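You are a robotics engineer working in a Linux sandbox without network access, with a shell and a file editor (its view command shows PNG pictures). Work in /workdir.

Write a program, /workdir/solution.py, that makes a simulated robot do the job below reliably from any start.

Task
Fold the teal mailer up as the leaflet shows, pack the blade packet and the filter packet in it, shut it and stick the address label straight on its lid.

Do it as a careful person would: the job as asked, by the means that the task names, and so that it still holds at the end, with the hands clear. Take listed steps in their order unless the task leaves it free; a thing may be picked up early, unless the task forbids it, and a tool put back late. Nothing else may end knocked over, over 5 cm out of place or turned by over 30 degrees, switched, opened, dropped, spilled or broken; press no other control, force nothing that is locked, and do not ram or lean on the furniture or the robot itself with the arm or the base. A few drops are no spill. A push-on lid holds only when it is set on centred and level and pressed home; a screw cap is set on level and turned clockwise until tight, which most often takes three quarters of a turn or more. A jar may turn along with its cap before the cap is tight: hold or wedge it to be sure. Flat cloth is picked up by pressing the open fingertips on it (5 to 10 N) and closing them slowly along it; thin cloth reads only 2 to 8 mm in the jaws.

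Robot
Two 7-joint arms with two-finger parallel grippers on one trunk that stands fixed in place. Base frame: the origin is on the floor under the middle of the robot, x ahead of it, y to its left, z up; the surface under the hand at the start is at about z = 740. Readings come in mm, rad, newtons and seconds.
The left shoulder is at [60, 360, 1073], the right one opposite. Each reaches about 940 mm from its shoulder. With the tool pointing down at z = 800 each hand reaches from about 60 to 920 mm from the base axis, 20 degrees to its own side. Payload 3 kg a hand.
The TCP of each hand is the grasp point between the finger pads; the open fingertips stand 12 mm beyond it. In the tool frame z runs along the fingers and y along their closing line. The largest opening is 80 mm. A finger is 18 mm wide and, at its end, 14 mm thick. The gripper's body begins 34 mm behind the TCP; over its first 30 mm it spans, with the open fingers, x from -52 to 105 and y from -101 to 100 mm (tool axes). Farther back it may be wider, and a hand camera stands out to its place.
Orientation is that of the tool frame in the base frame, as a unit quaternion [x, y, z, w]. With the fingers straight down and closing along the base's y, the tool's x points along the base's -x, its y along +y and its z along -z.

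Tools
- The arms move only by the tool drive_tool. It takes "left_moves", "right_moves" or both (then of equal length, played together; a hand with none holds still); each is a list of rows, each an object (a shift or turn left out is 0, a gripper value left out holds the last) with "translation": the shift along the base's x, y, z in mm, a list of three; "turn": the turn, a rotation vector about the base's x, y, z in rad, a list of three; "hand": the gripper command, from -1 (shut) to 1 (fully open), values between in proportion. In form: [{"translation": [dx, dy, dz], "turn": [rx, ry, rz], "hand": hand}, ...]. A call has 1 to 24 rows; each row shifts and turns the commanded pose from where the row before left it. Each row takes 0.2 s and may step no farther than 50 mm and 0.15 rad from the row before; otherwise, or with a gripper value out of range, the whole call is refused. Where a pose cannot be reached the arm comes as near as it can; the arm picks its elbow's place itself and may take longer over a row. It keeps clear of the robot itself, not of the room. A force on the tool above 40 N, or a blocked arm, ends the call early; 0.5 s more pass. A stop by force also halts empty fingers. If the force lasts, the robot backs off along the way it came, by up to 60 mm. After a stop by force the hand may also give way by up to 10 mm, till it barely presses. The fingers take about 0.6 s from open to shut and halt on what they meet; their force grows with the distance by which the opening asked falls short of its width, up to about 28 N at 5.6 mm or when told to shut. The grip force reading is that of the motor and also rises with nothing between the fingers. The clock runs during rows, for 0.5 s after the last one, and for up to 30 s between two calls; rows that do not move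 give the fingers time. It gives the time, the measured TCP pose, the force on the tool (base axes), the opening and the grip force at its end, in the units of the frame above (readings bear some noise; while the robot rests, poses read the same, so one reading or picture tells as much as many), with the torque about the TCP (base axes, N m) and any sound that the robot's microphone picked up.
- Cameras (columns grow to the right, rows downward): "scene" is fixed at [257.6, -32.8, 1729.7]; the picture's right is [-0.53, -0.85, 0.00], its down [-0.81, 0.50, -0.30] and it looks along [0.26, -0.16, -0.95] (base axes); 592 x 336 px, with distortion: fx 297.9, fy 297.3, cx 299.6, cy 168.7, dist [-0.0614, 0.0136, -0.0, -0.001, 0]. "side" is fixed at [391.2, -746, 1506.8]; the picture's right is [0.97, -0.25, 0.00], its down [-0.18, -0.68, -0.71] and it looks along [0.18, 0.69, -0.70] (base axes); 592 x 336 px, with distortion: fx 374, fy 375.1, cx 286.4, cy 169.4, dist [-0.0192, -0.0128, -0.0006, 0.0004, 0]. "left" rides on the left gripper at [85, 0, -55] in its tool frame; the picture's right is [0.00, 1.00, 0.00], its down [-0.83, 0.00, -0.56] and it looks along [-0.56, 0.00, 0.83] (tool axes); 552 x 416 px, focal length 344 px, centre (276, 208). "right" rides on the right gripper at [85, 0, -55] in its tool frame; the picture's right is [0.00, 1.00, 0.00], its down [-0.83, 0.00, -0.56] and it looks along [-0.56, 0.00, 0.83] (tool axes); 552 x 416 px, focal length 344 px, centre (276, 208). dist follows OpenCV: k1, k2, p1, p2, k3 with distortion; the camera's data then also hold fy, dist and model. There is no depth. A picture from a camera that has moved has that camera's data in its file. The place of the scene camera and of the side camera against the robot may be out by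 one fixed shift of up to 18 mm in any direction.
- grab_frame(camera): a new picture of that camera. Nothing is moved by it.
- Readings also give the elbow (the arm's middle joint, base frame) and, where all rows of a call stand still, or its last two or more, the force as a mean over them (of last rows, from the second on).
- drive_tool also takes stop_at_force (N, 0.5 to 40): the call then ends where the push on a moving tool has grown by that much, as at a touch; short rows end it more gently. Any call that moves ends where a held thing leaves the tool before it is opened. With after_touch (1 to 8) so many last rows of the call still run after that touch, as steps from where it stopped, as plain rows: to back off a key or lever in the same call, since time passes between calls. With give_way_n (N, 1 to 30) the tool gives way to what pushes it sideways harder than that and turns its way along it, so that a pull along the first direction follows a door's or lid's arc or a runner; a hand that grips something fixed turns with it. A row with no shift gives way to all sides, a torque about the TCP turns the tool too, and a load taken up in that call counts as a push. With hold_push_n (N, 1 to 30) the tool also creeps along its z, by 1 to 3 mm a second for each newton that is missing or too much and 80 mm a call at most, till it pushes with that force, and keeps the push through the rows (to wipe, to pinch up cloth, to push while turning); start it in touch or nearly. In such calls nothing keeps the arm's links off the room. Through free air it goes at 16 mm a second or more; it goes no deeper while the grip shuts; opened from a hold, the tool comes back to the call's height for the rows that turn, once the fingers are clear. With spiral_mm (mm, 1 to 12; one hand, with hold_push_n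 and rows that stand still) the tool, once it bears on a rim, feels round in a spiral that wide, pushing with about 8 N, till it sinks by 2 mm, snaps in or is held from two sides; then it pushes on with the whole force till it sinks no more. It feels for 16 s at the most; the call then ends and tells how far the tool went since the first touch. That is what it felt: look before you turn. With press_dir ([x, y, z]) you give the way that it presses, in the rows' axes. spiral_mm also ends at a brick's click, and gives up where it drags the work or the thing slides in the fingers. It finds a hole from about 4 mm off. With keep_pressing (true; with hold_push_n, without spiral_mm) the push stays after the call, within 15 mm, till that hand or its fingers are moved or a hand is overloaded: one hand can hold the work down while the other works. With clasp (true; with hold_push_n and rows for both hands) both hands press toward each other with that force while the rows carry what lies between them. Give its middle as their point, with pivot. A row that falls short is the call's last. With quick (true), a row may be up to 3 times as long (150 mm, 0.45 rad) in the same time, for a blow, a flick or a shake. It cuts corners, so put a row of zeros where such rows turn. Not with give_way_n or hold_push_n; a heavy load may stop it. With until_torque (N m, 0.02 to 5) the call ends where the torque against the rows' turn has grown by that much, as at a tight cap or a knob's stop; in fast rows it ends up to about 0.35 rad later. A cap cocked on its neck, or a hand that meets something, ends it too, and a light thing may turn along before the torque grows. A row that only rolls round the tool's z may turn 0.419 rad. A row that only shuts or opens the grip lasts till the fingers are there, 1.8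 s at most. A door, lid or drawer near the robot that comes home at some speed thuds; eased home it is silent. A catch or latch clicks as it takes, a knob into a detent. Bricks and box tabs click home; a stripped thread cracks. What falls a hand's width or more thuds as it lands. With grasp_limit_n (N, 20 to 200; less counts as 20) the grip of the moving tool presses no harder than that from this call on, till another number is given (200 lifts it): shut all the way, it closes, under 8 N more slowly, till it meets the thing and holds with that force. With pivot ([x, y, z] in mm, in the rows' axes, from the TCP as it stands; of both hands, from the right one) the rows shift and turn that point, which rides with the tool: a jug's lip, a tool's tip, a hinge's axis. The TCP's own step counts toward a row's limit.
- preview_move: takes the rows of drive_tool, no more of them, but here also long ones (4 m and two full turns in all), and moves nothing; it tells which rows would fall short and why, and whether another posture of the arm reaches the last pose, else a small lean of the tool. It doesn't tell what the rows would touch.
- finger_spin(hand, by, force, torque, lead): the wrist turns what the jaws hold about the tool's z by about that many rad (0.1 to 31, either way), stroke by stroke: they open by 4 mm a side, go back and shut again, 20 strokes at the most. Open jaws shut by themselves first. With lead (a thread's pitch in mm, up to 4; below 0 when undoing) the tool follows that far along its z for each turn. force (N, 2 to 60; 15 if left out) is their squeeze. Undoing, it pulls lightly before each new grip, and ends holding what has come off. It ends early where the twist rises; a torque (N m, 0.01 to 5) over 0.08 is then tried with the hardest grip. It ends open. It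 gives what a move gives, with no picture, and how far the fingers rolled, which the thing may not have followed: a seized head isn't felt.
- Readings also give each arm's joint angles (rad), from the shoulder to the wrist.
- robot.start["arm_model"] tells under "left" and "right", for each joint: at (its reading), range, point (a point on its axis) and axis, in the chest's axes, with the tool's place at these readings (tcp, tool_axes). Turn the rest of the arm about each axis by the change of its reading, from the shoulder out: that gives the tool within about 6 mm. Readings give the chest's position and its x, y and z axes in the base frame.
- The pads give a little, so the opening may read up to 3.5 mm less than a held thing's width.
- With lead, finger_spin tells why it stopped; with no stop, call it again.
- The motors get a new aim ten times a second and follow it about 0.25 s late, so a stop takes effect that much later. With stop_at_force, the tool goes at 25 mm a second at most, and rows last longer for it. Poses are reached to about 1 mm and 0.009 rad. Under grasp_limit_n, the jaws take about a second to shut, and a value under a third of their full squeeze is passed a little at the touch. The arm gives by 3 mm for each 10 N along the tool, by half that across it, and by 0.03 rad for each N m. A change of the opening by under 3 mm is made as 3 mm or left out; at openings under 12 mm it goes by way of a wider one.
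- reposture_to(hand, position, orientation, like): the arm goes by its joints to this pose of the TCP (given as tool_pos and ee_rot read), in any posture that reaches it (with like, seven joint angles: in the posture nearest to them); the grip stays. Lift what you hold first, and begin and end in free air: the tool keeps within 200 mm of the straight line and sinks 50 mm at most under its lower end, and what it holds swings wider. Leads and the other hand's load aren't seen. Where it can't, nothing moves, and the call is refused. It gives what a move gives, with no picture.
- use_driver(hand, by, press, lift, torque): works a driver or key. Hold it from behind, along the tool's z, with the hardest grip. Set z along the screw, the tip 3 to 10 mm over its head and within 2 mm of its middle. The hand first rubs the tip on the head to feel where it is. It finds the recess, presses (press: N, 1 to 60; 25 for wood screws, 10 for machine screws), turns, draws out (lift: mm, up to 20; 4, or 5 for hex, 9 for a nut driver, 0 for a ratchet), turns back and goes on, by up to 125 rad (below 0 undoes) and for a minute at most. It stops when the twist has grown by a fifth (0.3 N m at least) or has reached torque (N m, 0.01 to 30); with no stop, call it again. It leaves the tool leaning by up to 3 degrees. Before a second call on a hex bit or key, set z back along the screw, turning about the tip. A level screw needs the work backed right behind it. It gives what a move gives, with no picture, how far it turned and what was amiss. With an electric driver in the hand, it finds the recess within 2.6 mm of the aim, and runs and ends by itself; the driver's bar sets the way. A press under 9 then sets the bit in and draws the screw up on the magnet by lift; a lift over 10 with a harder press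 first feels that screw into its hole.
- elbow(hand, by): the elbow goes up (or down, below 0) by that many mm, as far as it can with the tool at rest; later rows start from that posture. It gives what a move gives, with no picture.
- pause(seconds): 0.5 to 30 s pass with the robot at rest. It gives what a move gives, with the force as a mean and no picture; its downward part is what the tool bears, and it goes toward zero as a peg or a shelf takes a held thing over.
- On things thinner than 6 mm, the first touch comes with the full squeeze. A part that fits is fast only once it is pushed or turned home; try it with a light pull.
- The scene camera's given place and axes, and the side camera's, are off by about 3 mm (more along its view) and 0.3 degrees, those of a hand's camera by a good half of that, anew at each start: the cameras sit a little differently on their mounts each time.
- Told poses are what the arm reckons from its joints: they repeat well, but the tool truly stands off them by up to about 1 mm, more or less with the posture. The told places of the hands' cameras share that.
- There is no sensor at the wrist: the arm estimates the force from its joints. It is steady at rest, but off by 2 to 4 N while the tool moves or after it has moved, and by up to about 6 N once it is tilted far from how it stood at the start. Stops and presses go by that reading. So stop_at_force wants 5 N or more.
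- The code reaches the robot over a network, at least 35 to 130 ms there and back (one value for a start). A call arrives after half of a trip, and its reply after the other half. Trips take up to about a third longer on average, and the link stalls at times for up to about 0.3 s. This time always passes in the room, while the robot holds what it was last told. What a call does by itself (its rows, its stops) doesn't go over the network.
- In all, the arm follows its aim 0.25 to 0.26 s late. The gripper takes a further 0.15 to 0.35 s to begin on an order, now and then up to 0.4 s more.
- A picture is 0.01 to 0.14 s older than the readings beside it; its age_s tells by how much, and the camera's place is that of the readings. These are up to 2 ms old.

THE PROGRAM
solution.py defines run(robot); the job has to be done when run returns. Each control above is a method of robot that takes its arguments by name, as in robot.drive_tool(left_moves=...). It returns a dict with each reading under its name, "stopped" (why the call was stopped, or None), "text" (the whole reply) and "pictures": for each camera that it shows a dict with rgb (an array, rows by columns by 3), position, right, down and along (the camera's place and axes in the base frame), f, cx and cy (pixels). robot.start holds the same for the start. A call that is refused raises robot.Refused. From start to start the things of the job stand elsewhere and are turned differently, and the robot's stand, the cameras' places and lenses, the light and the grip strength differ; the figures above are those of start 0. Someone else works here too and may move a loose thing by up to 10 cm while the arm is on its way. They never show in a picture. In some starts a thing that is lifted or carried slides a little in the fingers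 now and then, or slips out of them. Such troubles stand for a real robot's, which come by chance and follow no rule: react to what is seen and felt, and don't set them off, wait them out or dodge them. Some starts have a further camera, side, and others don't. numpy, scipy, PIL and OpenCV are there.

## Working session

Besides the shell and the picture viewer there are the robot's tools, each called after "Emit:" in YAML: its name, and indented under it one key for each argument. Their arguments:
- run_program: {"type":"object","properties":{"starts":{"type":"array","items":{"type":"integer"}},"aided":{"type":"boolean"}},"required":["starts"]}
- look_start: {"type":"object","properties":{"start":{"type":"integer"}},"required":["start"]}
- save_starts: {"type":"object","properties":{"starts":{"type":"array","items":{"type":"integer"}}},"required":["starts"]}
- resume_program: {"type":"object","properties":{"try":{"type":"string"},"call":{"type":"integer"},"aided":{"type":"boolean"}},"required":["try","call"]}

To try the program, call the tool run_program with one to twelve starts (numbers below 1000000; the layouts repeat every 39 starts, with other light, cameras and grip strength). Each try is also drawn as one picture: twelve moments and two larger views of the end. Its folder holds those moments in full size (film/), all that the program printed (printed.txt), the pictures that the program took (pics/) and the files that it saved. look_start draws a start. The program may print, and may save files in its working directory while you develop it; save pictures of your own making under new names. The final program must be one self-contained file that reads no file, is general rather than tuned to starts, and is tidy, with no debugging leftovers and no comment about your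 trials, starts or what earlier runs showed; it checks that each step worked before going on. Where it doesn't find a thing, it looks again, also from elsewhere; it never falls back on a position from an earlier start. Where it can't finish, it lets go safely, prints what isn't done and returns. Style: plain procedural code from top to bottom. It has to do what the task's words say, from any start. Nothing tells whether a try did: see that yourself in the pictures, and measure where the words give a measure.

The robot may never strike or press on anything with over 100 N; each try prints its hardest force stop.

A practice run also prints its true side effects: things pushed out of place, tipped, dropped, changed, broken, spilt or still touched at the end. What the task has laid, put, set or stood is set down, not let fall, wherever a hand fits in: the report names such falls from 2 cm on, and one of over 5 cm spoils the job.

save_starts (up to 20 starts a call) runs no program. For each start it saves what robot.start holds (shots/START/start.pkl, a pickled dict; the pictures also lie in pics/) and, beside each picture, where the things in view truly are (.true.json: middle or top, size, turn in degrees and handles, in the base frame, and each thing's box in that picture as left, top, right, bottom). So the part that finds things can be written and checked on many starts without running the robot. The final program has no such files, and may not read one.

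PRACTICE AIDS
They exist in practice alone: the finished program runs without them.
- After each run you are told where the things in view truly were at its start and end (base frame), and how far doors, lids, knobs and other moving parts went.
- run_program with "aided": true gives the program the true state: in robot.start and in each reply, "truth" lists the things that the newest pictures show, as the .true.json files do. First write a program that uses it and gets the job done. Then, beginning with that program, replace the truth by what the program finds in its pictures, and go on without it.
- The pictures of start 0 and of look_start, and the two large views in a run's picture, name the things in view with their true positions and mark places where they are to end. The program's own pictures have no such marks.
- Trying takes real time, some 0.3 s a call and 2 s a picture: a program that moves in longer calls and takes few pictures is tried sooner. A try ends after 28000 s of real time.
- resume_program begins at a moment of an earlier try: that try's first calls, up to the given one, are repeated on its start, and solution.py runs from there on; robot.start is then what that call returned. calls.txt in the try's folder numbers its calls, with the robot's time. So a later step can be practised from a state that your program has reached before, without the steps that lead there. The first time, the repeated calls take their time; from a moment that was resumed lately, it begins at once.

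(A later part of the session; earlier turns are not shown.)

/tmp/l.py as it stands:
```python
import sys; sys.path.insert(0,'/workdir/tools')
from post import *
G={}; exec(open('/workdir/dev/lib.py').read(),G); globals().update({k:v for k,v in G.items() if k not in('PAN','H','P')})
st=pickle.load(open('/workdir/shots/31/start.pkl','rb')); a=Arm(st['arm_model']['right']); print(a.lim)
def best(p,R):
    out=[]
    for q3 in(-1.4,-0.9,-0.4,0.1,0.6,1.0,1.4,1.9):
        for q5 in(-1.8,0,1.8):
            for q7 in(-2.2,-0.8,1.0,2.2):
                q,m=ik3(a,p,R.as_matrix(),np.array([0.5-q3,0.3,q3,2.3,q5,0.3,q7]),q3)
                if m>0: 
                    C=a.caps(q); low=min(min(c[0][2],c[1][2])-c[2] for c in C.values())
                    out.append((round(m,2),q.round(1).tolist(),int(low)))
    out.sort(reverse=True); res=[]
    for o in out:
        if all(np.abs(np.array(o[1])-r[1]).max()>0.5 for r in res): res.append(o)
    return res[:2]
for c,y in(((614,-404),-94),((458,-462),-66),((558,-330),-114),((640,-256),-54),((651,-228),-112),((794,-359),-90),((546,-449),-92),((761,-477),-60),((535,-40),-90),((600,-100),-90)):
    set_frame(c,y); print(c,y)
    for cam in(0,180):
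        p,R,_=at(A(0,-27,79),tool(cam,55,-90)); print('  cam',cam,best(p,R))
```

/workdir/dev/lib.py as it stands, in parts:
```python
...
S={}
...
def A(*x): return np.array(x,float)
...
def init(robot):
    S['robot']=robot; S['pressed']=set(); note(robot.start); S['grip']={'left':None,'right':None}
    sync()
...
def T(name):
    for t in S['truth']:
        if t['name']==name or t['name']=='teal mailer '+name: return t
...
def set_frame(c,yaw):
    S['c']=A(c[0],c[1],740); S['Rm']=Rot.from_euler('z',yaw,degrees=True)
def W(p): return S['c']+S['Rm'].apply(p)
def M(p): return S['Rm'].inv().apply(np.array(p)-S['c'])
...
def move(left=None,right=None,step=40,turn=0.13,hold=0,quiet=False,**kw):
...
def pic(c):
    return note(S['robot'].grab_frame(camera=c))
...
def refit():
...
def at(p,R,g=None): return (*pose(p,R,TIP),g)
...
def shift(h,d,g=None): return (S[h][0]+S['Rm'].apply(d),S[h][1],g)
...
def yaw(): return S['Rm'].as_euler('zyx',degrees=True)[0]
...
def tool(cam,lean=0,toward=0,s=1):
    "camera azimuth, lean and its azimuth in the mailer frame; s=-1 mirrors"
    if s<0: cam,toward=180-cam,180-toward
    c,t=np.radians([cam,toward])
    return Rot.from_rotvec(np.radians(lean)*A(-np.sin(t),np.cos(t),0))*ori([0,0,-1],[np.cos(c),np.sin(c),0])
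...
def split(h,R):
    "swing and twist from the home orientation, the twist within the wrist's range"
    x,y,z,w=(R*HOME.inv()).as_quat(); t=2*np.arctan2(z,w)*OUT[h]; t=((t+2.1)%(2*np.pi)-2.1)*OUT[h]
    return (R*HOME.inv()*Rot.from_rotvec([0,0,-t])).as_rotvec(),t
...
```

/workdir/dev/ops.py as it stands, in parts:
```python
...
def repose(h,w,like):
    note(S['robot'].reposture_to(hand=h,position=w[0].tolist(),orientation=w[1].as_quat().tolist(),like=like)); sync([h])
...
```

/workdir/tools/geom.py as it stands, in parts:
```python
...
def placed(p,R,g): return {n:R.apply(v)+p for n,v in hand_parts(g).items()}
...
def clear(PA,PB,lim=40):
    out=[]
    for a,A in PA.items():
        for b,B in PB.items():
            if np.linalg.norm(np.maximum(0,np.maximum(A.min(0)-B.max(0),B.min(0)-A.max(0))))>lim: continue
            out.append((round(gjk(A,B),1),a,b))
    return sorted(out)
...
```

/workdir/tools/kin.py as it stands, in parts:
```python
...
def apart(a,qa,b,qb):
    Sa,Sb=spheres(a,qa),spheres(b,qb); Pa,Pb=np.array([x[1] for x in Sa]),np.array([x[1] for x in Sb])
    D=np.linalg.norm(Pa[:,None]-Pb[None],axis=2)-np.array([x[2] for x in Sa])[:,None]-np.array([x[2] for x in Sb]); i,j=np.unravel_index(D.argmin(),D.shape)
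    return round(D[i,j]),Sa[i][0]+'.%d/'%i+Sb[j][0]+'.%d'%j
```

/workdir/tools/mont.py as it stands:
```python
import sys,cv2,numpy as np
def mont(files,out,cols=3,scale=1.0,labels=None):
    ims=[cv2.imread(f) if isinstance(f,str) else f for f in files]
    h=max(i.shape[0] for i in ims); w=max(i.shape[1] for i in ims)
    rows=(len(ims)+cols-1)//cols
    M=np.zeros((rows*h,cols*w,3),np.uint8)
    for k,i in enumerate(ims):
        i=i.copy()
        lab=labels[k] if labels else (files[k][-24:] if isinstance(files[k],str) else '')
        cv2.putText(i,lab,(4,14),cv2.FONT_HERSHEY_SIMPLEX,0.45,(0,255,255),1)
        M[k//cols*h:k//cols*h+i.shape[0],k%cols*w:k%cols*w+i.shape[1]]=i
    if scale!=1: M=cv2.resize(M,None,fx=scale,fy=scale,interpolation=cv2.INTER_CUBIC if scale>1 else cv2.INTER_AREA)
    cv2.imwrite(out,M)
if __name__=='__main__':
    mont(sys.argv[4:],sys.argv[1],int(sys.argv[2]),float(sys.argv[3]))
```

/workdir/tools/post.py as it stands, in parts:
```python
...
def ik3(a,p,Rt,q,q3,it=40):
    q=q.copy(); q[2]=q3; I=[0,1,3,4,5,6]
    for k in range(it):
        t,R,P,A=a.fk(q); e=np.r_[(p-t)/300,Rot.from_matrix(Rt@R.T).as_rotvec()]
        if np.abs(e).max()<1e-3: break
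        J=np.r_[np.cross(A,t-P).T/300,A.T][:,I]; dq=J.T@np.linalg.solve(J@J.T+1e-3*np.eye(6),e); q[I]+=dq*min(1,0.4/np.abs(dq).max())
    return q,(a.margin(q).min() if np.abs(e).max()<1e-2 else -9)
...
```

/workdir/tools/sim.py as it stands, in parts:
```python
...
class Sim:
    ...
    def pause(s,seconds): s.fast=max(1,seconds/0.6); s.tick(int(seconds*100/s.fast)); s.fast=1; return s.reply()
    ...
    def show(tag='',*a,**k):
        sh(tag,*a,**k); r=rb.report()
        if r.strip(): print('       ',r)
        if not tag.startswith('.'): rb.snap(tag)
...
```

View /workdir/out/m.png

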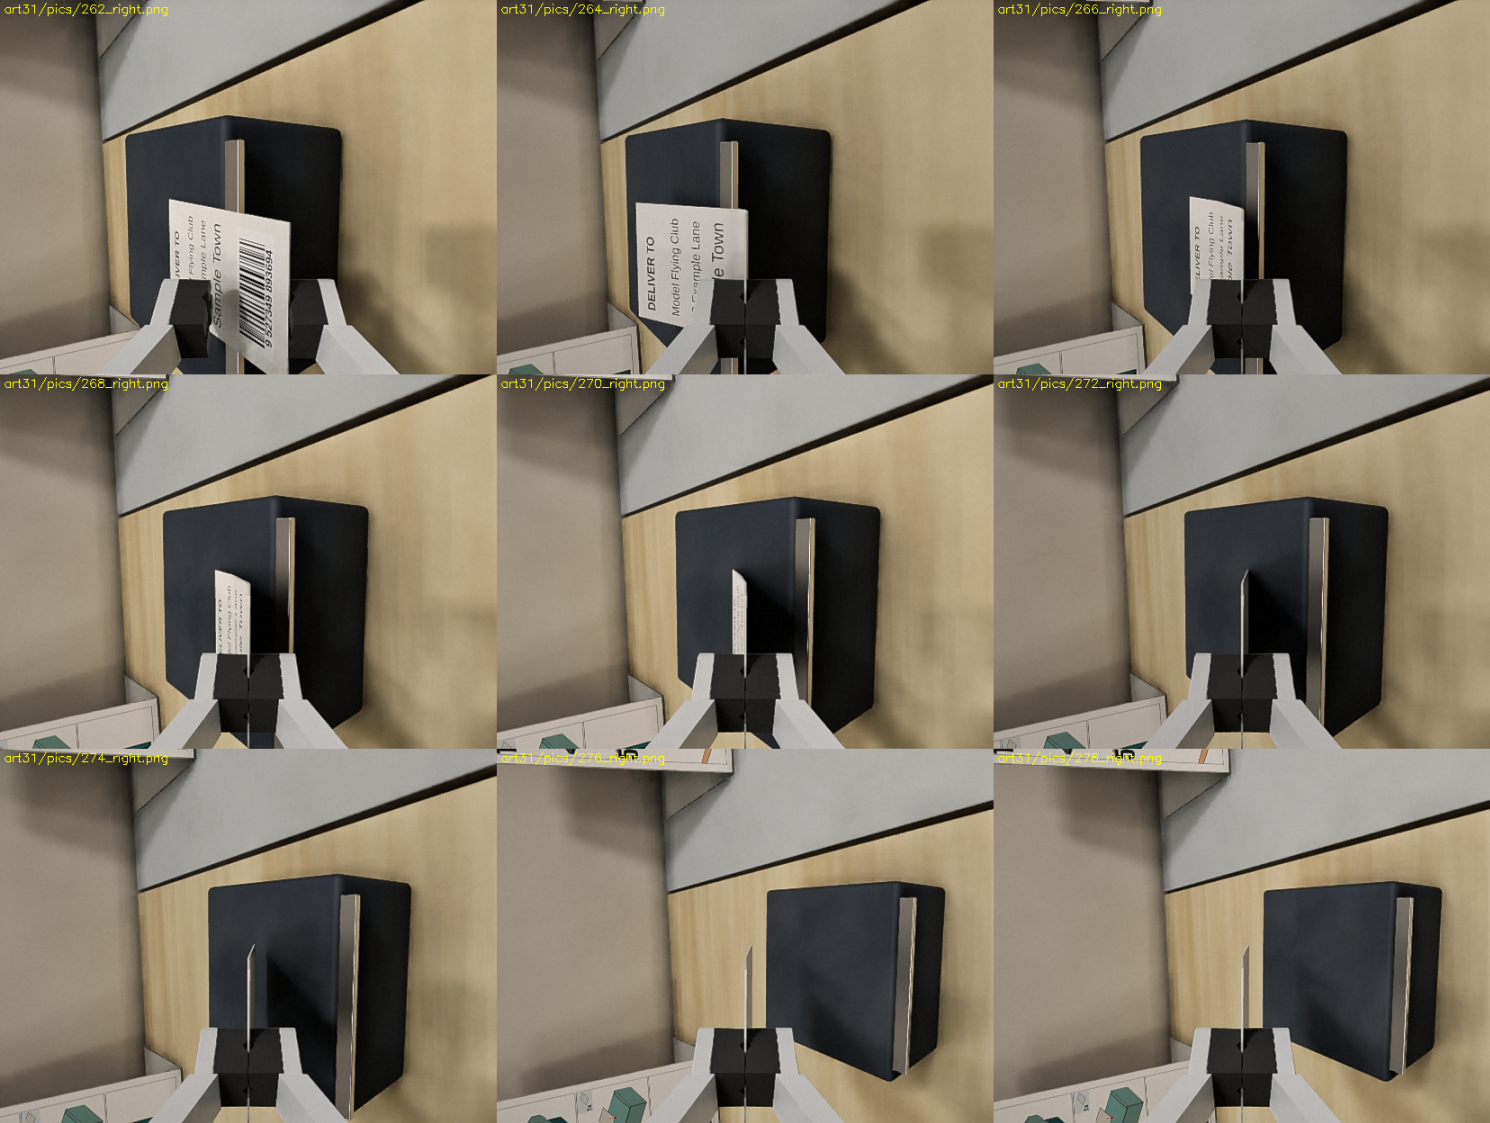

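```bash
cd /workdir; cat > dev/e2.py <<'E'
def lab(tag,c='right'):
    pic(c); l=T('address label'); print('   label',tag,l and (np.round(M(l['centre']),1).tolist(),round(l['yaw']-yaw()),l['tilt'],l['foot_top_z']))
def run(robot):
    init(robot); pic('scene'); refit(); c,yw=W((10,2,0)),yaw()+180; l=T('address label'); S['q']=1
    set_frame(l['centre'],l['yaw'])
    th=40; n=A(0,np.sin(np.radians(th)),np.cos(np.radians(th))); R=Rot.from_rotvec(np.radians(-30)*n)*tool(0,90-th,-90)
    repose('right',at(A(0,-70,200),R),[0.1,0.4,0.1,2.3,-2.1,0.6,0.9]); show('near',['right'])
    move(right=at(A(0,-50,90),R,24)); move(right=[at(A(0,-50,75),R),at(A(0,-20,75),R)],step=10,hold=1); show('under',['right']); lab('under')
    move(right=[at(A(0,-23.5,77.5),R,12),at(A(0,-27,80),R,0)],step=2,hold=4); show('pinched',['right'])
    def peel(s,z): L=13.5+s; return at(A(0,-14+s-L*0.766,z+L*0.643),R)
    move(right=[peel(s,75) for s in(10,70)],step=5); move(right=shift('right',[0,0,50]))
    set_frame(c,yw); move(right=at(A(0,-8,160),R),step=30,hold=2); show('above',['right']); lab('above')
    move(right=at(A(0,-8,106),R),step=10,hold=2); lab('106')
    for s in(45,30,12):
        move(right=peel(s,60),step=3,hold=2); show('lay %d'%s,['right']); lab(s)
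    pic('side')
    move(right=shift('right',7*n,14),hold=4); lab('open')
    move(right=shift('right',[0,-10,0]),step=2,hold=1); lab('back10')
    move(right=shift('right',[0,-25,0]),step=3,hold=1); lab('back35'); pic('side')
    move(right=shift('right',[0,-20,80])); lab('up'); pause(3); lab('up','side')
E
tools/mk dev/e2.py
```

```text
(no output)
```

Emit:
resume_program:
  try: "038_start31"
  call: 263
  aided: true

```text
start 31: the program ran to its end; ended at 654 s after 30 calls; force stops 0; side effects: spares label is still touched; picture: runs/042_start31/film.png
truly, at the start (base frame, mm): teal mailer middle [595.0, -122.0, 741.0], turned -90.0 degrees; blade packet middle [574.0, 214.0, 748.0], turned 47.0 degrees; teal mailer inside top [599.0, -122.0, 743.0], turned -90.0 degrees; filter packet middle [721.0, 181.0, 748.0], turned -72.0 degrees; address label middle [614.0, -404.0, 815.0], turned -94.0 degrees; teal mailer right front ear middle [514.0, -231.0, 741.0], turned to -0.0 degrees (shut 90.0, open 0.0); teal mailer right outer wall middle [595.0, -240.0, 741.0], turned to -0.0 degrees (shut 90.0, open 0.0); teal mailer right wall top middle [596.0, -272.0, 741.0], turned to 0.0 degrees (shut 90.0, open 0.0); teal mailer right inner wall middle [596.0, -304.0, 741.0], turned to 0.0 degrees (shut 90.0, open 0.0); teal mailer left inner wall middle [594.0, 59.0, 741.0], turned to 0.0 degrees (shut 90.0, open 0.0); teal mailer front wall middle [512.0, -123.0, 741.0], turned to 0.0 degrees (shut 90.0, open 0.0); teal mailer left wall top middle [594.0, 28.0, 741.0], turned to 0.0 degrees (shut 90.0, open 0.0); label feeder middle [659.0, -407.0, 777.0], turned -94.0 degrees; teal mailer left front ear middle [512.0, -14.0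, 741.0], turned to -0.0 degrees (shut 90.0, open 0.0); teal mailer right back ear middle [677.0, -230.0, 741.0], turned to 0.0 degrees (shut 90.0, open 0.0); teal mailer left outer wall middle [594.0, -5.0, 741.0], turned to -0.0 degrees (shut 90.0, open 0.0)
truly, at the end (base frame, mm): teal mailer middle [536.0, -37.0, 741.0], turned 86.0 degrees; blade packet middle [588.0, 202.0, 748.0], turned 29.0 degrees; filter packet middle [720.0, 189.0, 748.0], turned -77.0 degrees; address label middle [477.0, -20.0, 880.0], turned -91.0 degrees; teal mailer lid middle [535.0, -37.0, 797.0], turned to 91.5 degrees (shut 90.0, open 0.0); teal mailer back wall middle [482.0, -34.0, 771.0], turned to 91.0 degrees (shut 90.0, open 0.0); teal mailer right wall top middle [542.0, 48.0, 800.0], turned to 88.7 degrees (shut 90.0, open 0.0); teal mailer left wall top middle [530.0, -122.0, 800.0], turned to 89.1 degrees (shut 90.0, open 0.0); teal mailer right inner wall middle [541.0, 44.0, 771.0], turned to 90.5 degrees (shut 90.0, open 0.0); teal mailer right outer wall middle [542.0, 51.0, 771.0], turned to 89.5 degrees (shut 90.0, open 0.0); teal mailer left lid wing middle [530.0, -113.0, 776.0], turned to 93.9 degrees (shut 90.0, open 0.0); teal mailer left inner wall middle [530.0, -119.0, 771.0], turned to 90.2 degrees (shut 90.0, open 0.0); teal mailer left outer wall middle [530.0, -126.0, 771.0], turned to 89.5 degrees (shut 90.0, open 0.0); teal mailer tuck flap middle [587.0, -41.0, 769.0], turned to 88.0 degrees (shut 90.0, open 0.0); teal mailer front wall middle [590.0, -41.0, 770.0], turned to 89.3 degrees (shut 90.0, open 0.0); red charging lead middle [603.0, 355.0, 743.0]
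truly, parts that move: teal mailer right front ear turns from 90 (shut) to 0 (open) degrees: -0 at the start, -0 to -0 on the way, -0 at the end; teal mailer right outer wall turns from 90 (shut) to 0 (open) degrees: -0 at the start, -0 to 90.1 on the way, 89.5 at the end; teal mailer right wall top turns from 90 (shut) to 0 (open) degrees: 0 at the start, 0 to 89.3 on the way, 88.7 at the end; teal mailer right inner wall turns from 90 (shut) to 0 (open) degrees: 0 at the start, 0 to 90.7 on the way, 90.5 at the end; teal mailer left inner wall turns from 90 (shut) to 0 (open) degrees: 0 at the start, 0 to 90.2 on the way, 90.2 at the end; teal mailer front wall turns from 90 (shut) to 0 (open) degrees: 0 at the start, 0 to 89.5 on the way, 89.3 at the end; teal mailer left wall top turns from 90 (shut) to 0 (open) degrees: 0 at the start, 0 to 89.3 on the way, 89.1 at the end; teal mailer left front ear turns from 90 (shut) to 0 (open) degrees: -0 at the start, -0 to -0 on the way, -0 at the end
620.1 near | r tip[0.1, -70.6, 199.7] F[-2.4, 3.3, 0.9] g0.0 q[-0.9 -0.3  1.   2.4  0.3  0.9 -0.1] [-0.  -0.1  0.1  2.6 -1.9  0.6  0.5] | box[-361, -103, 1] y86.0 t0 | liw=90 llw=94 low=90 lwt=89 riw=90 row=90 rwt=89
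623.3 under | r tip[0.1, -19.6, 75.4] F[-1.0, -0.3, 1.5] g24.0 q[-0.9 -0.3  1.   2.4  0.3  0.9 -0.1] [ 0.1  0.4 -0.   2.4 -2.1  0.7  0.8] | box[-361, -103, 1] y86.0 t0 | liw=90 llw=94 low=90 lwt=89 row=90 rwt=89
   label under ([0.0, 0.0, 75.0], 0, 1, [814.0, 816.0])
626.0 pinched | r tip[-0.4, -27.0, 80.3] F[-0.1, 3.7, 2.9] g0.5 q[-0.9 -0.3  1.   2.4  0.3  0.9 -0.1] [ 0.1  0.4 -0.   2.4 -2.1  0.7  0.8] | box[-361, -103, 1] y86.0 t0 | liw=90 llw=94 low=90 lwt=89 row=90 rwt=89
633.6 above | r tip[-0.5, -7.3, 160.4] F[-2.2, 2.7, 1.6] g0.5 q[-0.9 -0.3  1.   2.4  0.3  0.9 -0.1] [ 0.5  0.4  0.4  2.1 -1.3  1.2  0.5] | box[10, 2, 1] y86.0 t0 | bw=91 fw=89 liw=90 llw=94 low=90 lwt=89 lid=92 riw=90 rlw=94 row=90 rwt=89 tf=88
   label above ([-0.6, 10.3, 143.0], 0, 44, [858.0, 909.0])
   label 106 ([-0.6, 10.3, 89.0], 1, 44, [803.0, 855.0])
637.9 lay 45 | r tip[-0.1, -12.4, 98.3] F[-1.2, 4.9, 1.3] g0.5 q[-0.9 -0.3  1.   2.4  0.3  0.9 -0.1] [ 0.6  0.6  0.3  2.  -1.3  1.2  0.6] | box[10, 2, 1] y86.0 t0 | bw=91 fw=89 liw=90 llw=94 low=90 lwt=89 lid=92 riw=90 rlw=94 row=90 rwt=89 tf=88
   label 45 ([-0.2, 5.3, 82.0], 1, 41, [797.0, 847.0])
639.8 lay 30 | r tip[-0.4, -15.8, 88.6] F[1.0, 3.2, 2.2] g0.5 q[-0.9 -0.3  1.   2.4  0.3  0.9 -0.1] [ 0.6  0.6  0.3  2.  -1.3  1.2  0.6] | box[10, 2, 1] y86.0 t0 | bw=91 fw=89 liw=90 llw=94 low=90 lwt=89 lid=92 riw=90 rlw=94 row=90 rwt=89 tf=88
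   label 30 ([-0.2, 5.3, 77.0], 1, 31, [797.0, 838.0])
641.9 lay 12 | r tip[-0.4, -20.8, 77.5] F[-0.7, 1.7, 3.0] g0.5 q[-0.9 -0.3  1.   2.4  0.3  0.9 -0.1] [ 0.6  0.6  0.3  2.  -1.4  1.2  0.6] | box[10, 2, 1] y86.0 t0 | bw=91 fw=89 liw=90 llw=94 low=90 lwt=89 lid=92 riw=90 rlw=94 row=90 rwt=89 tf=88
   label 12 ([-0.0, 2.3, 72.0], 1, 20, [797.0, 826.0])
   label open ([-0.2, 4.3, 72.0], 2, 22, [797.0, 826.0])
   label back10 ([-0.5, -5.7, 72.0], 2, 22, [797.0, 826.0])
   label back35 ([-1.9, -29.9, 72.0], 4, 21, [799.0, 826.0])
   label up ([-1.9, -58.9, 140.0], 3, 45, [853.0, 907.0])
   label up ([-3.0, -58.0, 140.0], 3, 43, [853.0, 907.0])
```

```bash
cd /workdir; python3 tools/mont.py out/m.png 3 0.9 $(ls runs/042_start31/pics/*right.png | tail -8 | head -7) $(ls runs/042_start31/pics/*side.png | tail -3 | head -2)
```

```text
(no output)
```

View /workdir/out/m.png

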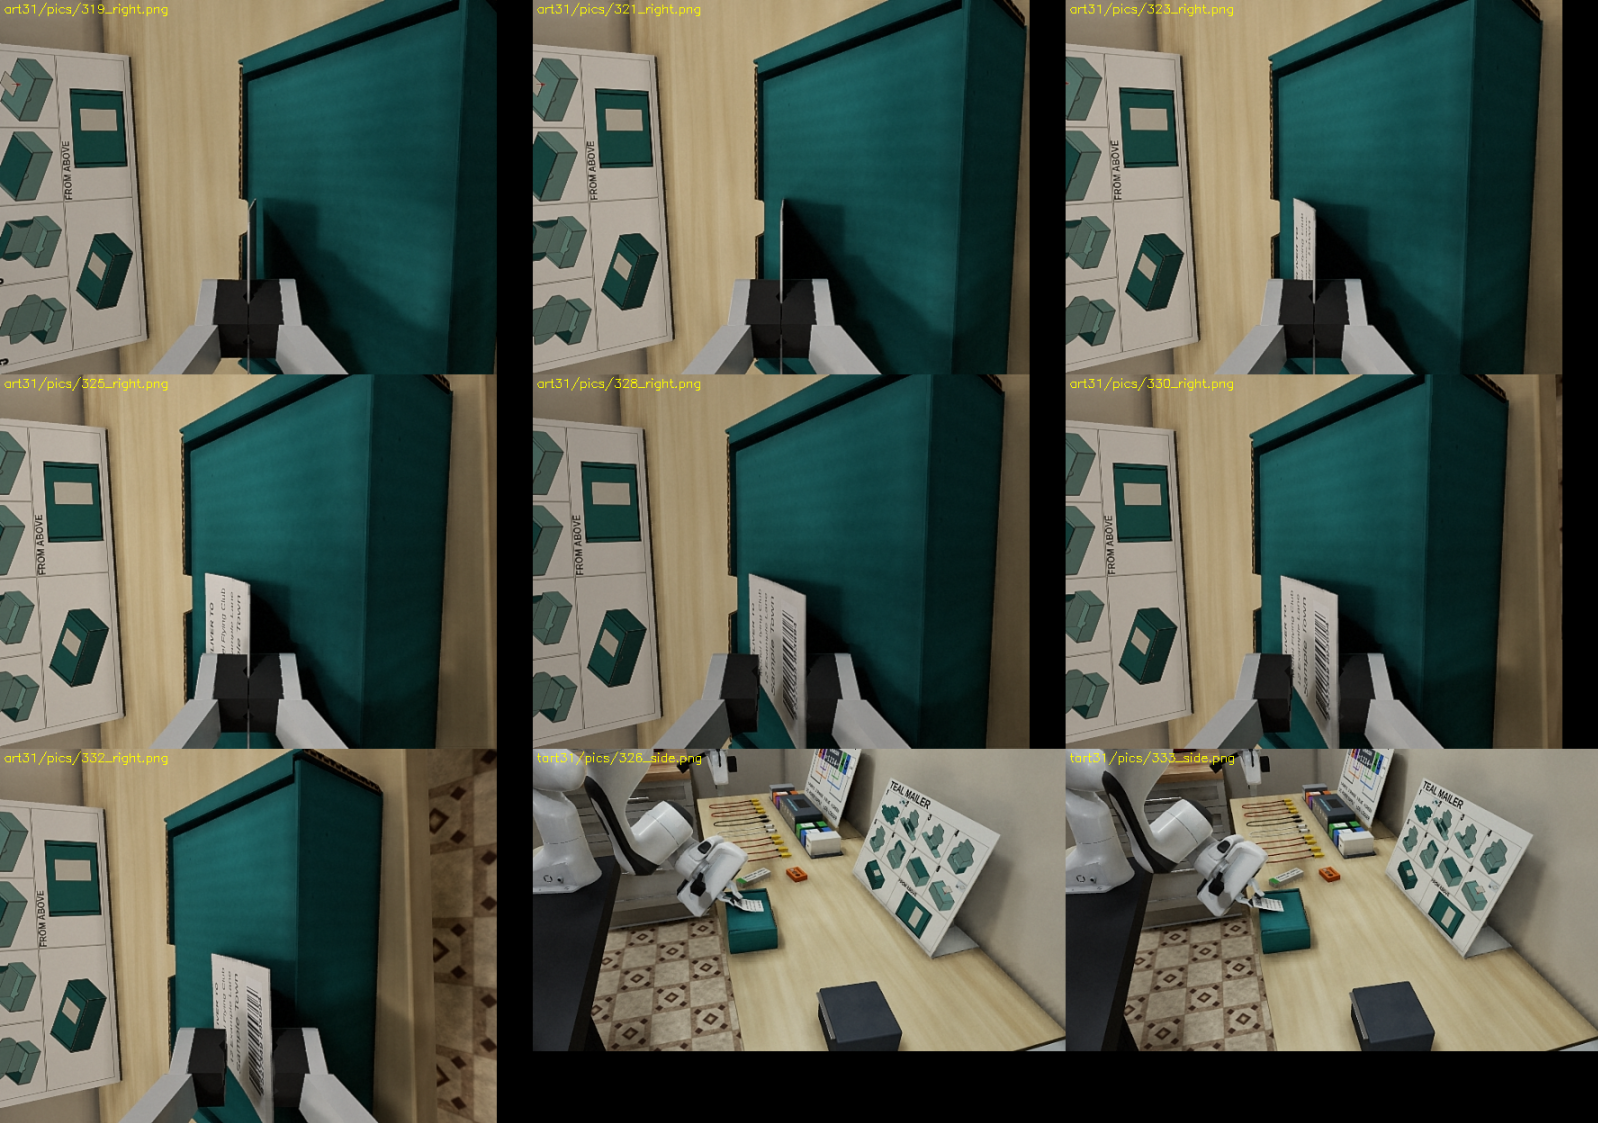

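```bash
cd /workdir; python3 - <<'E'
import cv2,sys,glob
sys.path.insert(0,'tools'); from mont import mont
ims=[];L=[]
for s in (1,3,5,8,9,12,14,20,26,31,33,36):
    im=cv2.imread(f'shots/{s}/pics/000_side.png'); ims.append(cv2.resize(im[0:260,280:592],None,fx=1.25,fy=1.25,interpolation=cv2.INTER_CUBIC)); L.append(str(s))
mont(ims,'out/m.png',4,1,L)
im=cv2.imread(sorted(glob.glob('runs/042_start31/pics/*right.png'))[-4]); cv2.imwrite('out/n.png',cv2.resize(cv2.rotate(im[20:400,0:180],cv2.ROTATE_90_CLOCKWISE),None,fx=3,fy=3,interpolation=cv2.INTER_CUBIC))
E
```

```text
(no output)
```

View /workdir/out/m.png

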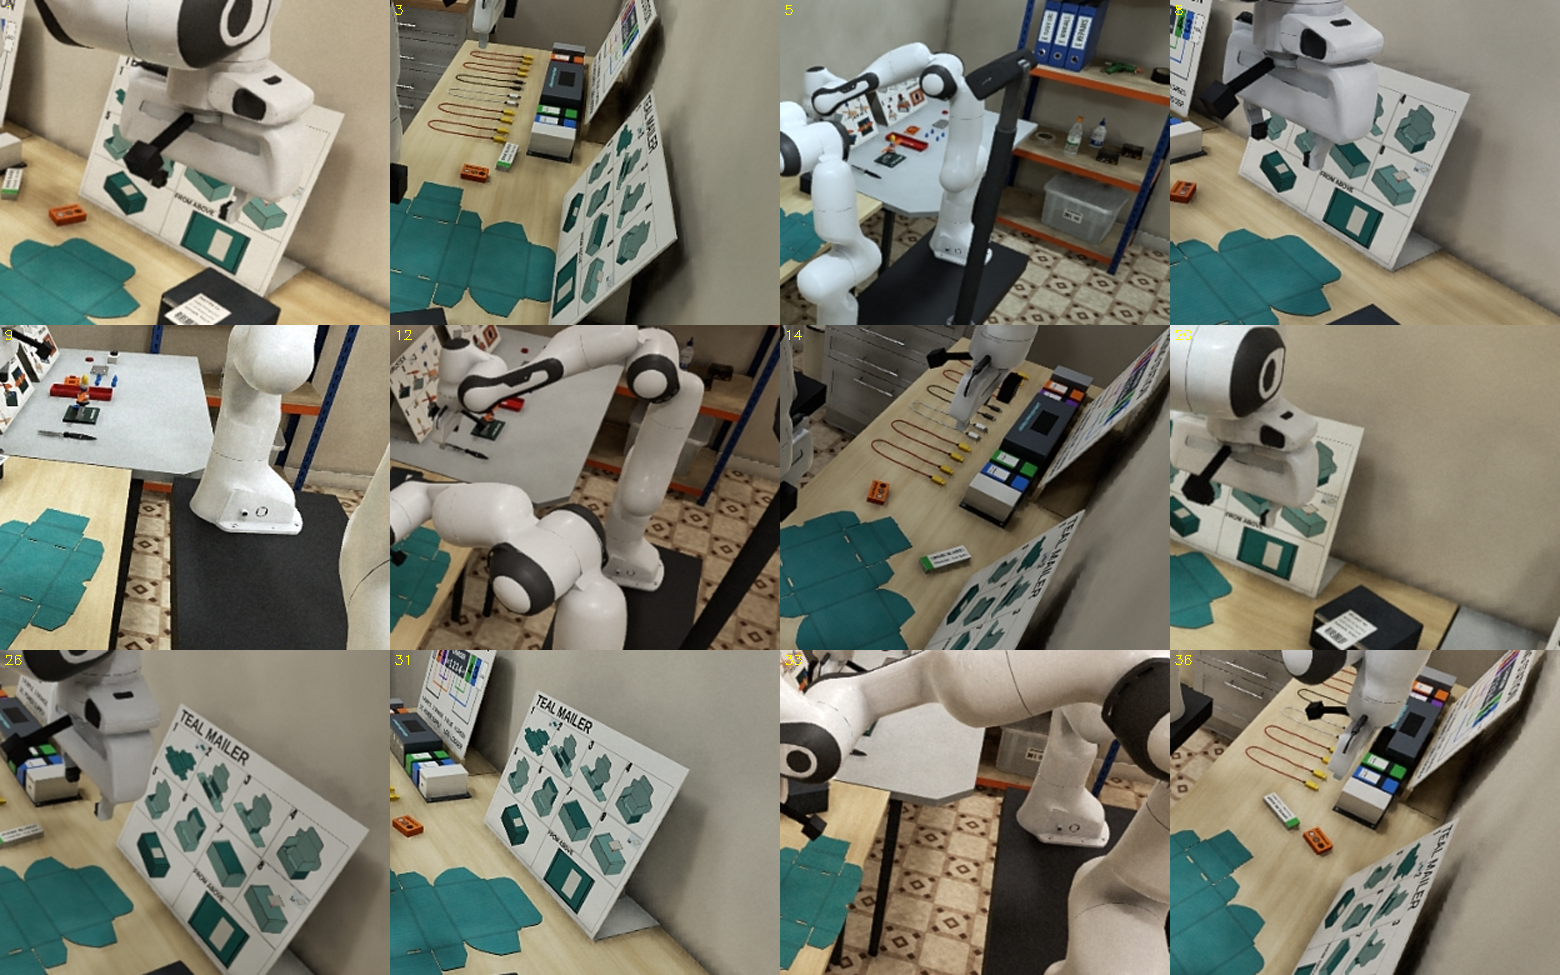

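View /workdir/out/n.png

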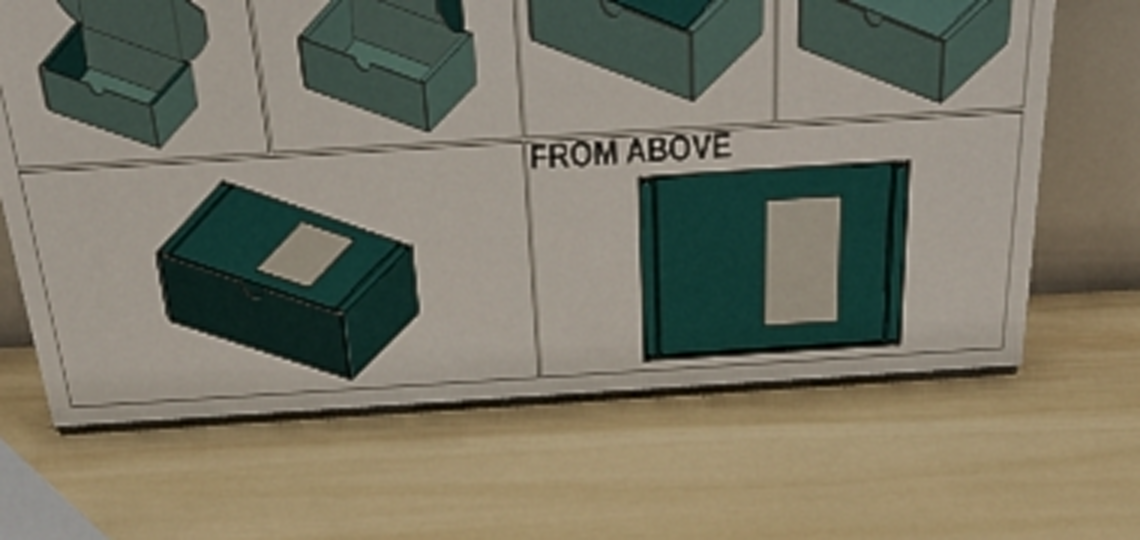

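```bash
cd /workdir; cat tools/geom.py | head -60
```

```text
import numpy as np, cv2, itertools
from scipy.spatial.transform import Rotation as Rot
from scipy.spatial import ConvexHull
def box(x,y,z): return np.array(list(itertools.product(x,y,z)),float)
def cyl(r,z0,z1,n=12):
    a=np.arange(n)*2*np.pi/n
    return np.array([[r*np.cos(t),r*np.sin(t),z] for t in a for z in(z0,z1)])
def hand_parts(g):
    P={}
    for s,n in((1,'f+'),(-1,'f-')):
        P[n+'tip']=box((-9,9),(s*g/2,s*(g/2+14)),(-6,12))
        P[n+'mid']=np.r_[box((-7,7),(s*(g/2+5),s*(g/2+6)),(6,)),box((-8.6,8.6),(s*(g/2+7),s*(g/2+13.6)),(-6,)),box((-10.5,10.5),(s*(g/2+10),s*(g/2+26)),(-24,-37))]
    P['body']=np.r_[box((-12,12),(-95,95),(-34,)),box((-21,21),(-103,103),(-45,)),box((-21,21),(-97,97),(-100,)),box((-32,32),(-25,25),(-100,))]
    P['block']=box((-52,-24),(-20,20),(-38,-80))
    c=box((-13,13),(-16,16),(-13,13)); P['cam']=Rot.from_rotvec([0,-0.597,0]).apply(c)+[87,0,-60]
    P['stalk']=np.r_[box((22,),(-6,6),(-80,-92)),box((76,),(-6,6),(-60,-72))]
    P['wrist']=cyl(45,-100,-215)
    return P
def slab(poly,t=1.5): return np.array([[x,y,z] for x,y in poly for z in(-t,t)],float)
def rectp(u0,u1,v0,v1): return [(u0,v0),(u1,v0),(u1,v1),(u0,v1)]
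def mir(p,s): return [(s*x,y) for x,y in p]
PAN={'base':(None,None,None,rectp(-87,87,-53,53)),
 'fw':('base',(0,-54),(-1,0),rectp(-85,85,-112,-55)),
 'bw':('base',(0,54),(1,0),rectp(-85,85,55,111)),
 'lid':('bw',(0,112),(1,0),rectp(-77,77,113,216)),
 'tf':('lid',(0,216.6),(1,0),rectp(-72,72,218,267))}
for s,n in((1,'r'),(-1,'l')):
    PAN[n+'fe']=('fw',(s*85,0),(0,-s),mir([(86,-57),(133,-57),(133,-95),(110,-108),(86,-110)],s))
    PAN[n+'be']=('bw',(s*85,0),(0,-s),mir([(86,57),(133,57),(133,95),(110,108),(86,110)],s))
    PAN[n+'ow']=('base',(s*88.2,0),(0,-s),mir(rectp(89,146,-55,55),s))
    PAN[n+'wt']=(n+'ow',(s*146.3,0),(0,-s),mir(rectp(146.3,153.1,-51,51),s))
    PAN[n+'iw']=(n+'wt',(s*153.1,0),(0,-s),mir([(154,-51),(208,-47),(208,47),(154,51)],s))
    PAN[n+'lw']=('lid',(s*77,0),(0,-s),mir([(78,114),(90,118),(100,124),(112,138),(125,161),(125,195),(78,210)],s))
def frames(ang):
    F={}
    for n,(par,pv,ax,_) in PAN.items():
        if par is None: F[n]=(Rot.identity(),np.array([0,0,1.5])); continue
        R0,t0=F[par]; R=Rot.from_rotvec(np.radians(ang.get(n,0))*np.array([*ax,0.])); p=np.array([*pv,0.])
        F[n]=(R0*R,t0+R0.apply(p-R.apply(p)))
    return F
def box_parts(ang):
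    F=frames(ang); return {n:F[n][0].apply(slab(PAN[n][3]))+F[n][1] for n in PAN}
def placed(p,R,g): return {n:R.apply(v)+p for n,v in hand_parts(g).items()}
def gjk(A,B):
    "distance of two convex point sets (0 if they overlap)"
    from scipy.optimize import nnls
    D=(A[:,None]-B[None]).reshape(-1,3)
    x,_=nnls(np.r_[D.T,np.full((1,len(D)),1e4)],np.array([0,0,0,1e4]),maxiter=2000)
    return float(np.linalg.norm(D.T@x/x.sum()))
def clear(PA,PB,lim=40):
    out=[]
    for a,A in PA.items():
        for b,B in PB.items():
            if np.linalg.norm(np.maximum(0,np.maximum(A.min(0)-B.max(0),B.min(0)-A.max(0))))>lim: continue
            out.append((round(gjk(A,B),1),a,b))
    return sorted(out)
def render(groups,az,el,ctr=(0,20,50),s=1.6,size=(640,480),title=''):
    a,e=np.radians(az),np.radians(el)
    f=np.array([np.cos(e)*np.cos(a),np.cos(e)*np.sin(a),np.sin(e)]); r=np.array([-np.sin(a),np.cos(a),0]); u=np.cross(f,r)
    W,H=size; im=np.full((H,W,3),235,np.uint8); Z=np.full((H,W),-1e9); ID=np.zeros((H,W),int); k=0
```

```bash
cd /workdir; cat > /tmp/l3.py <<'E'
exec(open('/tmp/l.py').read().split('for c,y in')[0])
import geom
al=Arm(st['arm_model']['left'])
def allq(a,p,R):
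    out=[]
    for q3 in(-0.9,-0.3,0.3,0.8,1.2):
        for q5 in(-1.8,0,1.8):
            for q7 in(-2.5,-0.8,1.0):
                q,m=ik3(a,p,R.as_matrix(),np.array([0.5-q3,0.3,q3,2.3,q5,0.3,q7]),q3,25)
                if m>0.15 and all(np.abs(q-o[1]).max()>0.2 for o in out): out.append((round(float(m),2),q))
    return out
set_frame((535,-20),-90)
for th,psi in((40,-30),(32,-30),(40,0),(50,0)):
  n=A(0,np.sin(np.radians(th)),np.cos(np.radians(th))); R=Rot.from_rotvec(np.radians(psi)*n)*tool(0,90-th,-90)
  wr=at(A(0,-22,76),R); QR=allq(a,*wr[:2]); PR=geom.placed(wr[0],wr[1],0)
  print('th',th,psi,'low',round(min(v[:,2].min() for v in PR.values())-740))
  for cam,ln,tw in((90,15,90),(90,25,90),(90,35,90),(90,35,120),(90,45,135),(120,35,120),(180,50,150),(180,55,140),(135,45,135)):
    Rl=tool(cam,ln,tw); wl=at(A(0,24,62),Rl); PL=geom.placed(wl[0],wl[1],0); QL=allq(al,*wl[:2])
    b=max([(min(apart(al,x[1],a,y[1])[0],100*x[0],100*y[0]),apart(al,x[1],a,y[1]),x[0],y[0],x[1].round(1).tolist(),y[1].round(1).tolist()) for x in QL for y in QR],default=None)
    print('  ',cam,ln,tw,geom.clear(PL,PR)[:1],'low',round(min(v[:,2].min() for k,v in PL.items() if k[0]!='f')-740),b and b[1:])
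E
time python3 /tmp/l3.py
```

```text
[[-2.86234  2.86234]
 [-1.72788  1.72788]
 [-2.86234  2.86234]
 [ 0.10472  3.03687]
 [-2.86234  2.86234]
 [-0.57596  3.12414]
 [-3.64774  2.07694]]
th 40 -30 low 22
   90 15 90 [(0.0, 'block', 'body')] low 91 ((62, 'l5.1/l5.8'), 1.0, 0.89, [0.4, 0.7, 0.3, 1.7, -0.1, 1.0, -2.5], [1.7, 0.8, -0.9, 2.1, -0.7, 0.6, 0.3])
   90 25 90 [(10.2, 'block', 'body')] low 73 ((102, 'l5.6/l5.8'), 0.9, 0.89, [0.3, 0.8, 0.3, 1.5, 0.0, 1.2, -2.6], [1.7, 0.8, -0.9, 2.1, -0.7, 0.6, 0.3])
   90 35 90 [(23.3, 'block', 'body')] low 54 ((109, 'el.14/l5.2'), 0.78, 0.89, [0.3, 0.9, 0.3, 1.3, 0.1, 1.4, -2.6], [1.7, 0.8, -0.9, 2.1, -0.7, 0.6, 0.3])
   90 35 120 [(13.9, 'block', 'body')] low 57 ((121, 'l5.8/l7.12'), 0.81, 0.89, [0.3, 0.8, 0.3, 1.6, 0.3, 1.1, -2.8], [1.7, 0.8, -0.9, 2.1, -0.7, 0.6, 0.3])
   90 45 135 [(16.9, 'block', 'body')] low 40 ((115, 'l5.0/l7.12'), 0.73, 0.89, [-0.2, 1.0, 0.8, 1.7, 0.1, 1.0, -2.8], [1.7, 0.8, -0.9, 2.1, -0.7, 0.6, 0.3])
   120 35 120 [(14.2, 'block', 'body')] low 54 ((111, 'l5.6/l5.8'), 0.92, 0.95, [0.3, 0.8, 0.3, 1.6, 0.3, 1.1, -2.3], [1.2, 0.6, -0.3, 2.1, -1.2, 0.9, 0.5])
   180 50 150 [(0.0, 'body', 'block')] low 31 ((97, 'l5.8/l7.12'), 0.97, 0.97, [0.7, 0.8, -0.3, 1.8, 1.2, 1.2, -1.9], [0.6, 0.6, 0.3, 2.1, -1.4, 1.2, 0.6])
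   180 55 140 [(0.0, 'body', 'body')] low 27 ((123, 'l5.8/l7.12'), 0.88, 0.97, [0.2, 0.8, 0.3, 1.7, 0.8, 1.2, -1.7], [0.6, 0.6, 0.3, 2.1, -1.4, 1.2, 0.6])
   135 45 135 [(7.4, 'body', 'block')] low 36 ((116, 'l5.8/l7.12'), 0.92, 0.97, [0.2, 0.8, 0.3, 1.7, 0.6, 1.1, -2.3], [0.6, 0.6, 0.3, 2.1, -1.4, 1.2, 0.6])
th 32 -30 low 9
   90 15 90 [(9.8, 'block', 'body')] low 91 ((77, 'l5.1/l5.8'), 1.0, 0.85, [0.4, 0.7, 0.3, 1.7, -0.1, 1.0, -2.5], [1.8, 0.9, -0.9, 2.1, -0.8, 0.6, 0.5])
   90 25 90 [(21.9, 'block', 'body')] low 73 ((104, 'l5.5/l5.8'), 0.9, 0.95, [0.3, 0.8, 0.3, 1.5, 0.0, 1.2, -2.6], [1.2, 0.6, -0.3, 2.1, -1.3, 1.0, 0.7])
   90 35 90 [(32.9, 'f-tip', 'f-tip')] low 54 ((116, 'l5.3/l5.8'), 0.78, 0.96, [0.3, 0.9, 0.3, 1.3, 0.1, 1.4, -2.6], [0.6, 0.6, 0.3, 2.1, -1.5, 1.3, 0.8])
   90 35 120 [(27.5, 'block', 'body')] low 57 ((137, 'l5.8/l7.12'), 0.81, 0.85, [0.3, 0.8, 0.3, 1.6, 0.3, 1.1, -2.8], [1.8, 0.9, -0.9, 2.1, -0.8, 0.6, 0.5])
   90 45 135 [(30.1, 'block', 'body')] low 40 ((131, 'l5.0/l7.12'), 0.73, 0.85, [-0.2, 1.0, 0.8, 1.7, 0.1, 1.0, -2.8], [1.8, 0.9, -0.9, 2.1, -0.8, 0.6, 0.5])
   120 35 120 [(25.3, 'body', 'block')] low 54 ((129, 'l5.1/l5.8'), 0.92, 0.95, [0.3, 0.8, 0.3, 1.6, 0.3, 1.1, -2.3], [1.2, 0.6, -0.3, 2.1, -1.3, 1.0, 0.7])
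   180 50 150 [(0.0, 'body', 'body')] low 31 ((113, 'l5.8/l7.12'), 0.97, 0.96, [0.7, 0.8, -0.3, 1.8, 1.2, 1.2, -1.9], [0.6, 0.6, 0.3, 2.1, -1.5, 1.3, 0.8])
   180 55 140 [(0.0, 'body', 'body')] low 27 ((138, 'l5.8/l7.12'), 0.88, 0.96, [0.2, 0.8, 0.3, 1.7, 0.8, 1.2, -1.7], [0.6, 0.6, 0.3, 2.1, -1.5, 1.3, 0.8])
   135 45 135 [(10.0, 'body', 'block')] low 36 ((131, 'l5.8/l7.12'), 0.92, 0.96, [0.2, 0.8, 0.3, 1.7, 0.6, 1.1, -2.3], [0.6, 0.6, 0.3, 2.1, -1.5, 1.3, 0.8])
th 40 0 low 33
   90 15 90 [(4.2, 'block', 'body')] low 91 ((56, 'l5.1/l5.8'), 0.81, 0.55, [-0.1, 0.9, 0.8, 1.7, -0.5, 1.1, -2.2], [-0.5, 1.0, 1.2, 2.4, -2.3, 1.3, 0.6])
   90 25 90 [(16.2, 'block', 'body')] low 73 ((68, 'l5.1/l5.8'), 0.72, 0.72, [-0.0, 1.0, 0.8, 1.5, -0.4, 1.2, -2.3], [-0.1, 0.6, 0.8, 2.3, -2.1, 0.9, 0.8])
   90 35 90 [(31.3, 'block', 'body')] low 54 ((82, 'l5.6/l5.8'), 0.78, 0.78, [0.3, 0.9, 0.3, 1.3, 0.1, 1.4, -2.6], [1.0, 0.5, -0.3, 2.3, -2.0, 0.5, 1.1])
   90 35 120 [(24.1, 'block', 'body')] low 57 ((90, 'l5.1/l5.8'), 0.81, 0.78, [0.3, 0.8, 0.3, 1.6, 0.3, 1.1, -2.8], [1.0, 0.5, -0.3, 2.3, -2.0, 0.5, 1.1])
   90 45 135 [(31.9, 'block', 'body')] low 40 ((126, 'l5.1/l5.8'), 0.73, 0.75, [-0.2, 1.0, 0.8, 1.7, 0.1, 1.0, -2.8], [0.4, 0.4, 0.3, 2.3, -2.0, 0.7, 1.0])
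   120 35 120 [(24.1, 'block', 'body')] low 54 ((90, 'l5.1/l5.8'), 0.92, 0.78, [0.3, 0.8, 0.3, 1.6, 0.3, 1.1, -2.3], [1.0, 0.5, -0.3, 2.3, -2.0, 0.5, 1.1])
   180 50 150 [(1.0, 'body', 'block')] low 31 ((133, 'l5.5/l5.8'), 0.97, 0.78, [0.7, 0.8, -0.3, 1.8, 1.2, 1.2, -1.9], [1.0, 0.5, -0.3, 2.3, -2.0, 0.5, 1.1])
   180 55 140 [(17.6, 'body', 'block')] low 27 ((158, 'l5.1/l5.8'), 0.88, 0.78, [0.2, 0.8, 0.3, 1.7, 0.8, 1.2, -1.7], [1.0, 0.5, -0.3, 2.3, -2.0, 0.5, 1.1])
   135 45 135 [(29.1, 'f-tip', 'f-tip')] low 36 ((122, 'l5.1/l5.8'), 0.92, 0.78, [0.2, 0.8, 0.3, 1.7, 0.6, 1.1, -2.3], [1.0, 0.5, -0.3, 2.3, -2.0, 0.5, 1.1])
th 50 0 low 50
   90 15 90 [(0.0, 'block', 'body')] low 91 ((55, 'l5.1/l7.11'), 0.86, 0.61, [0.9, 0.7, -0.3, 1.7, 0.4, 1.0, -2.8], [1.9, 1.0, -0.9, 2.2, 1.7, 0.0, -2.0])
   90 25 90 [(0.3, 'block', 'body')] low 73 ((81, 'l5.1/l7.12'), 0.9, 0.61, [0.3, 0.8, 0.3, 1.5, 0.0, 1.2, -2.6], [1.9, 1.0, -0.9, 2.2, 1.7, 0.0, -2.0])
   90 35 90 [(13.6, 'block', 'body')] low 54 ((74, 'l5.7/l5.8'), 0.78, 0.77, [0.3, 0.9, 0.3, 1.3, 0.1, 1.4, -2.6], [-0.1, 0.6, 0.8, 2.3, -1.9, 0.7, 0.7])
   90 35 120 [(6.1, 'block', 'body')] low 57 ((82, 'l5.1/l5.8'), 0.81, 0.77, [0.3, 0.8, 0.3, 1.6, 0.3, 1.1, -2.8], [-0.1, 0.6, 0.8, 2.3, -1.9, 0.7, 0.7])
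   90 45 135 [(20.7, 'block', 'body')] low 40 ((118, 'l5.1/l7.12'), 0.73, 0.77, [-0.2, 1.0, 0.8, 1.7, 0.1, 1.0, -2.8], [-0.1, 0.6, 0.8, 2.3, -1.9, 0.7, 0.7])
   120 35 120 [(8.3, 'block', 'body')] low 54 ((82, 'l5.1/l5.8'), 0.92, 0.77, [0.3, 0.8, 0.3, 1.6, 0.3, 1.1, -2.3], [-0.1, 0.6, 0.8, 2.3, -1.9, 0.7, 0.7])
   180 50 150 [(0.0, 'body', 'block')] low 31 ((122, 'l5.8/l7.12'), 0.97, 0.81, [0.7, 0.8, -0.3, 1.8, 1.2, 1.2, -1.9], [0.9, 0.4, -0.3, 2.2, -1.8, 0.3, 0.8])
   180 55 140 [(9.3, 'body', 'block')] low 27 ((143, 'l5.1/l5.8'), 0.88, 0.81, [0.2, 0.8, 0.3, 1.7, 0.8, 1.2, -1.7], [0.9, 0.4, -0.3, 2.2, -1.8, 0.3, 0.8])
   135 45 135 [(20.0, 'block', 'body')] low 36 ((105, 'l5.1/l5.8'), 0.92, 0.81, [0.2, 0.8, 0.3, 1.7, 0.6, 1.1, -2.3], [0.9, 0.4, -0.3, 2.2, -1.8, 0.3, 0.8])
real	0m15.191s
user	0m14.702s
sys	0m0.362s
```

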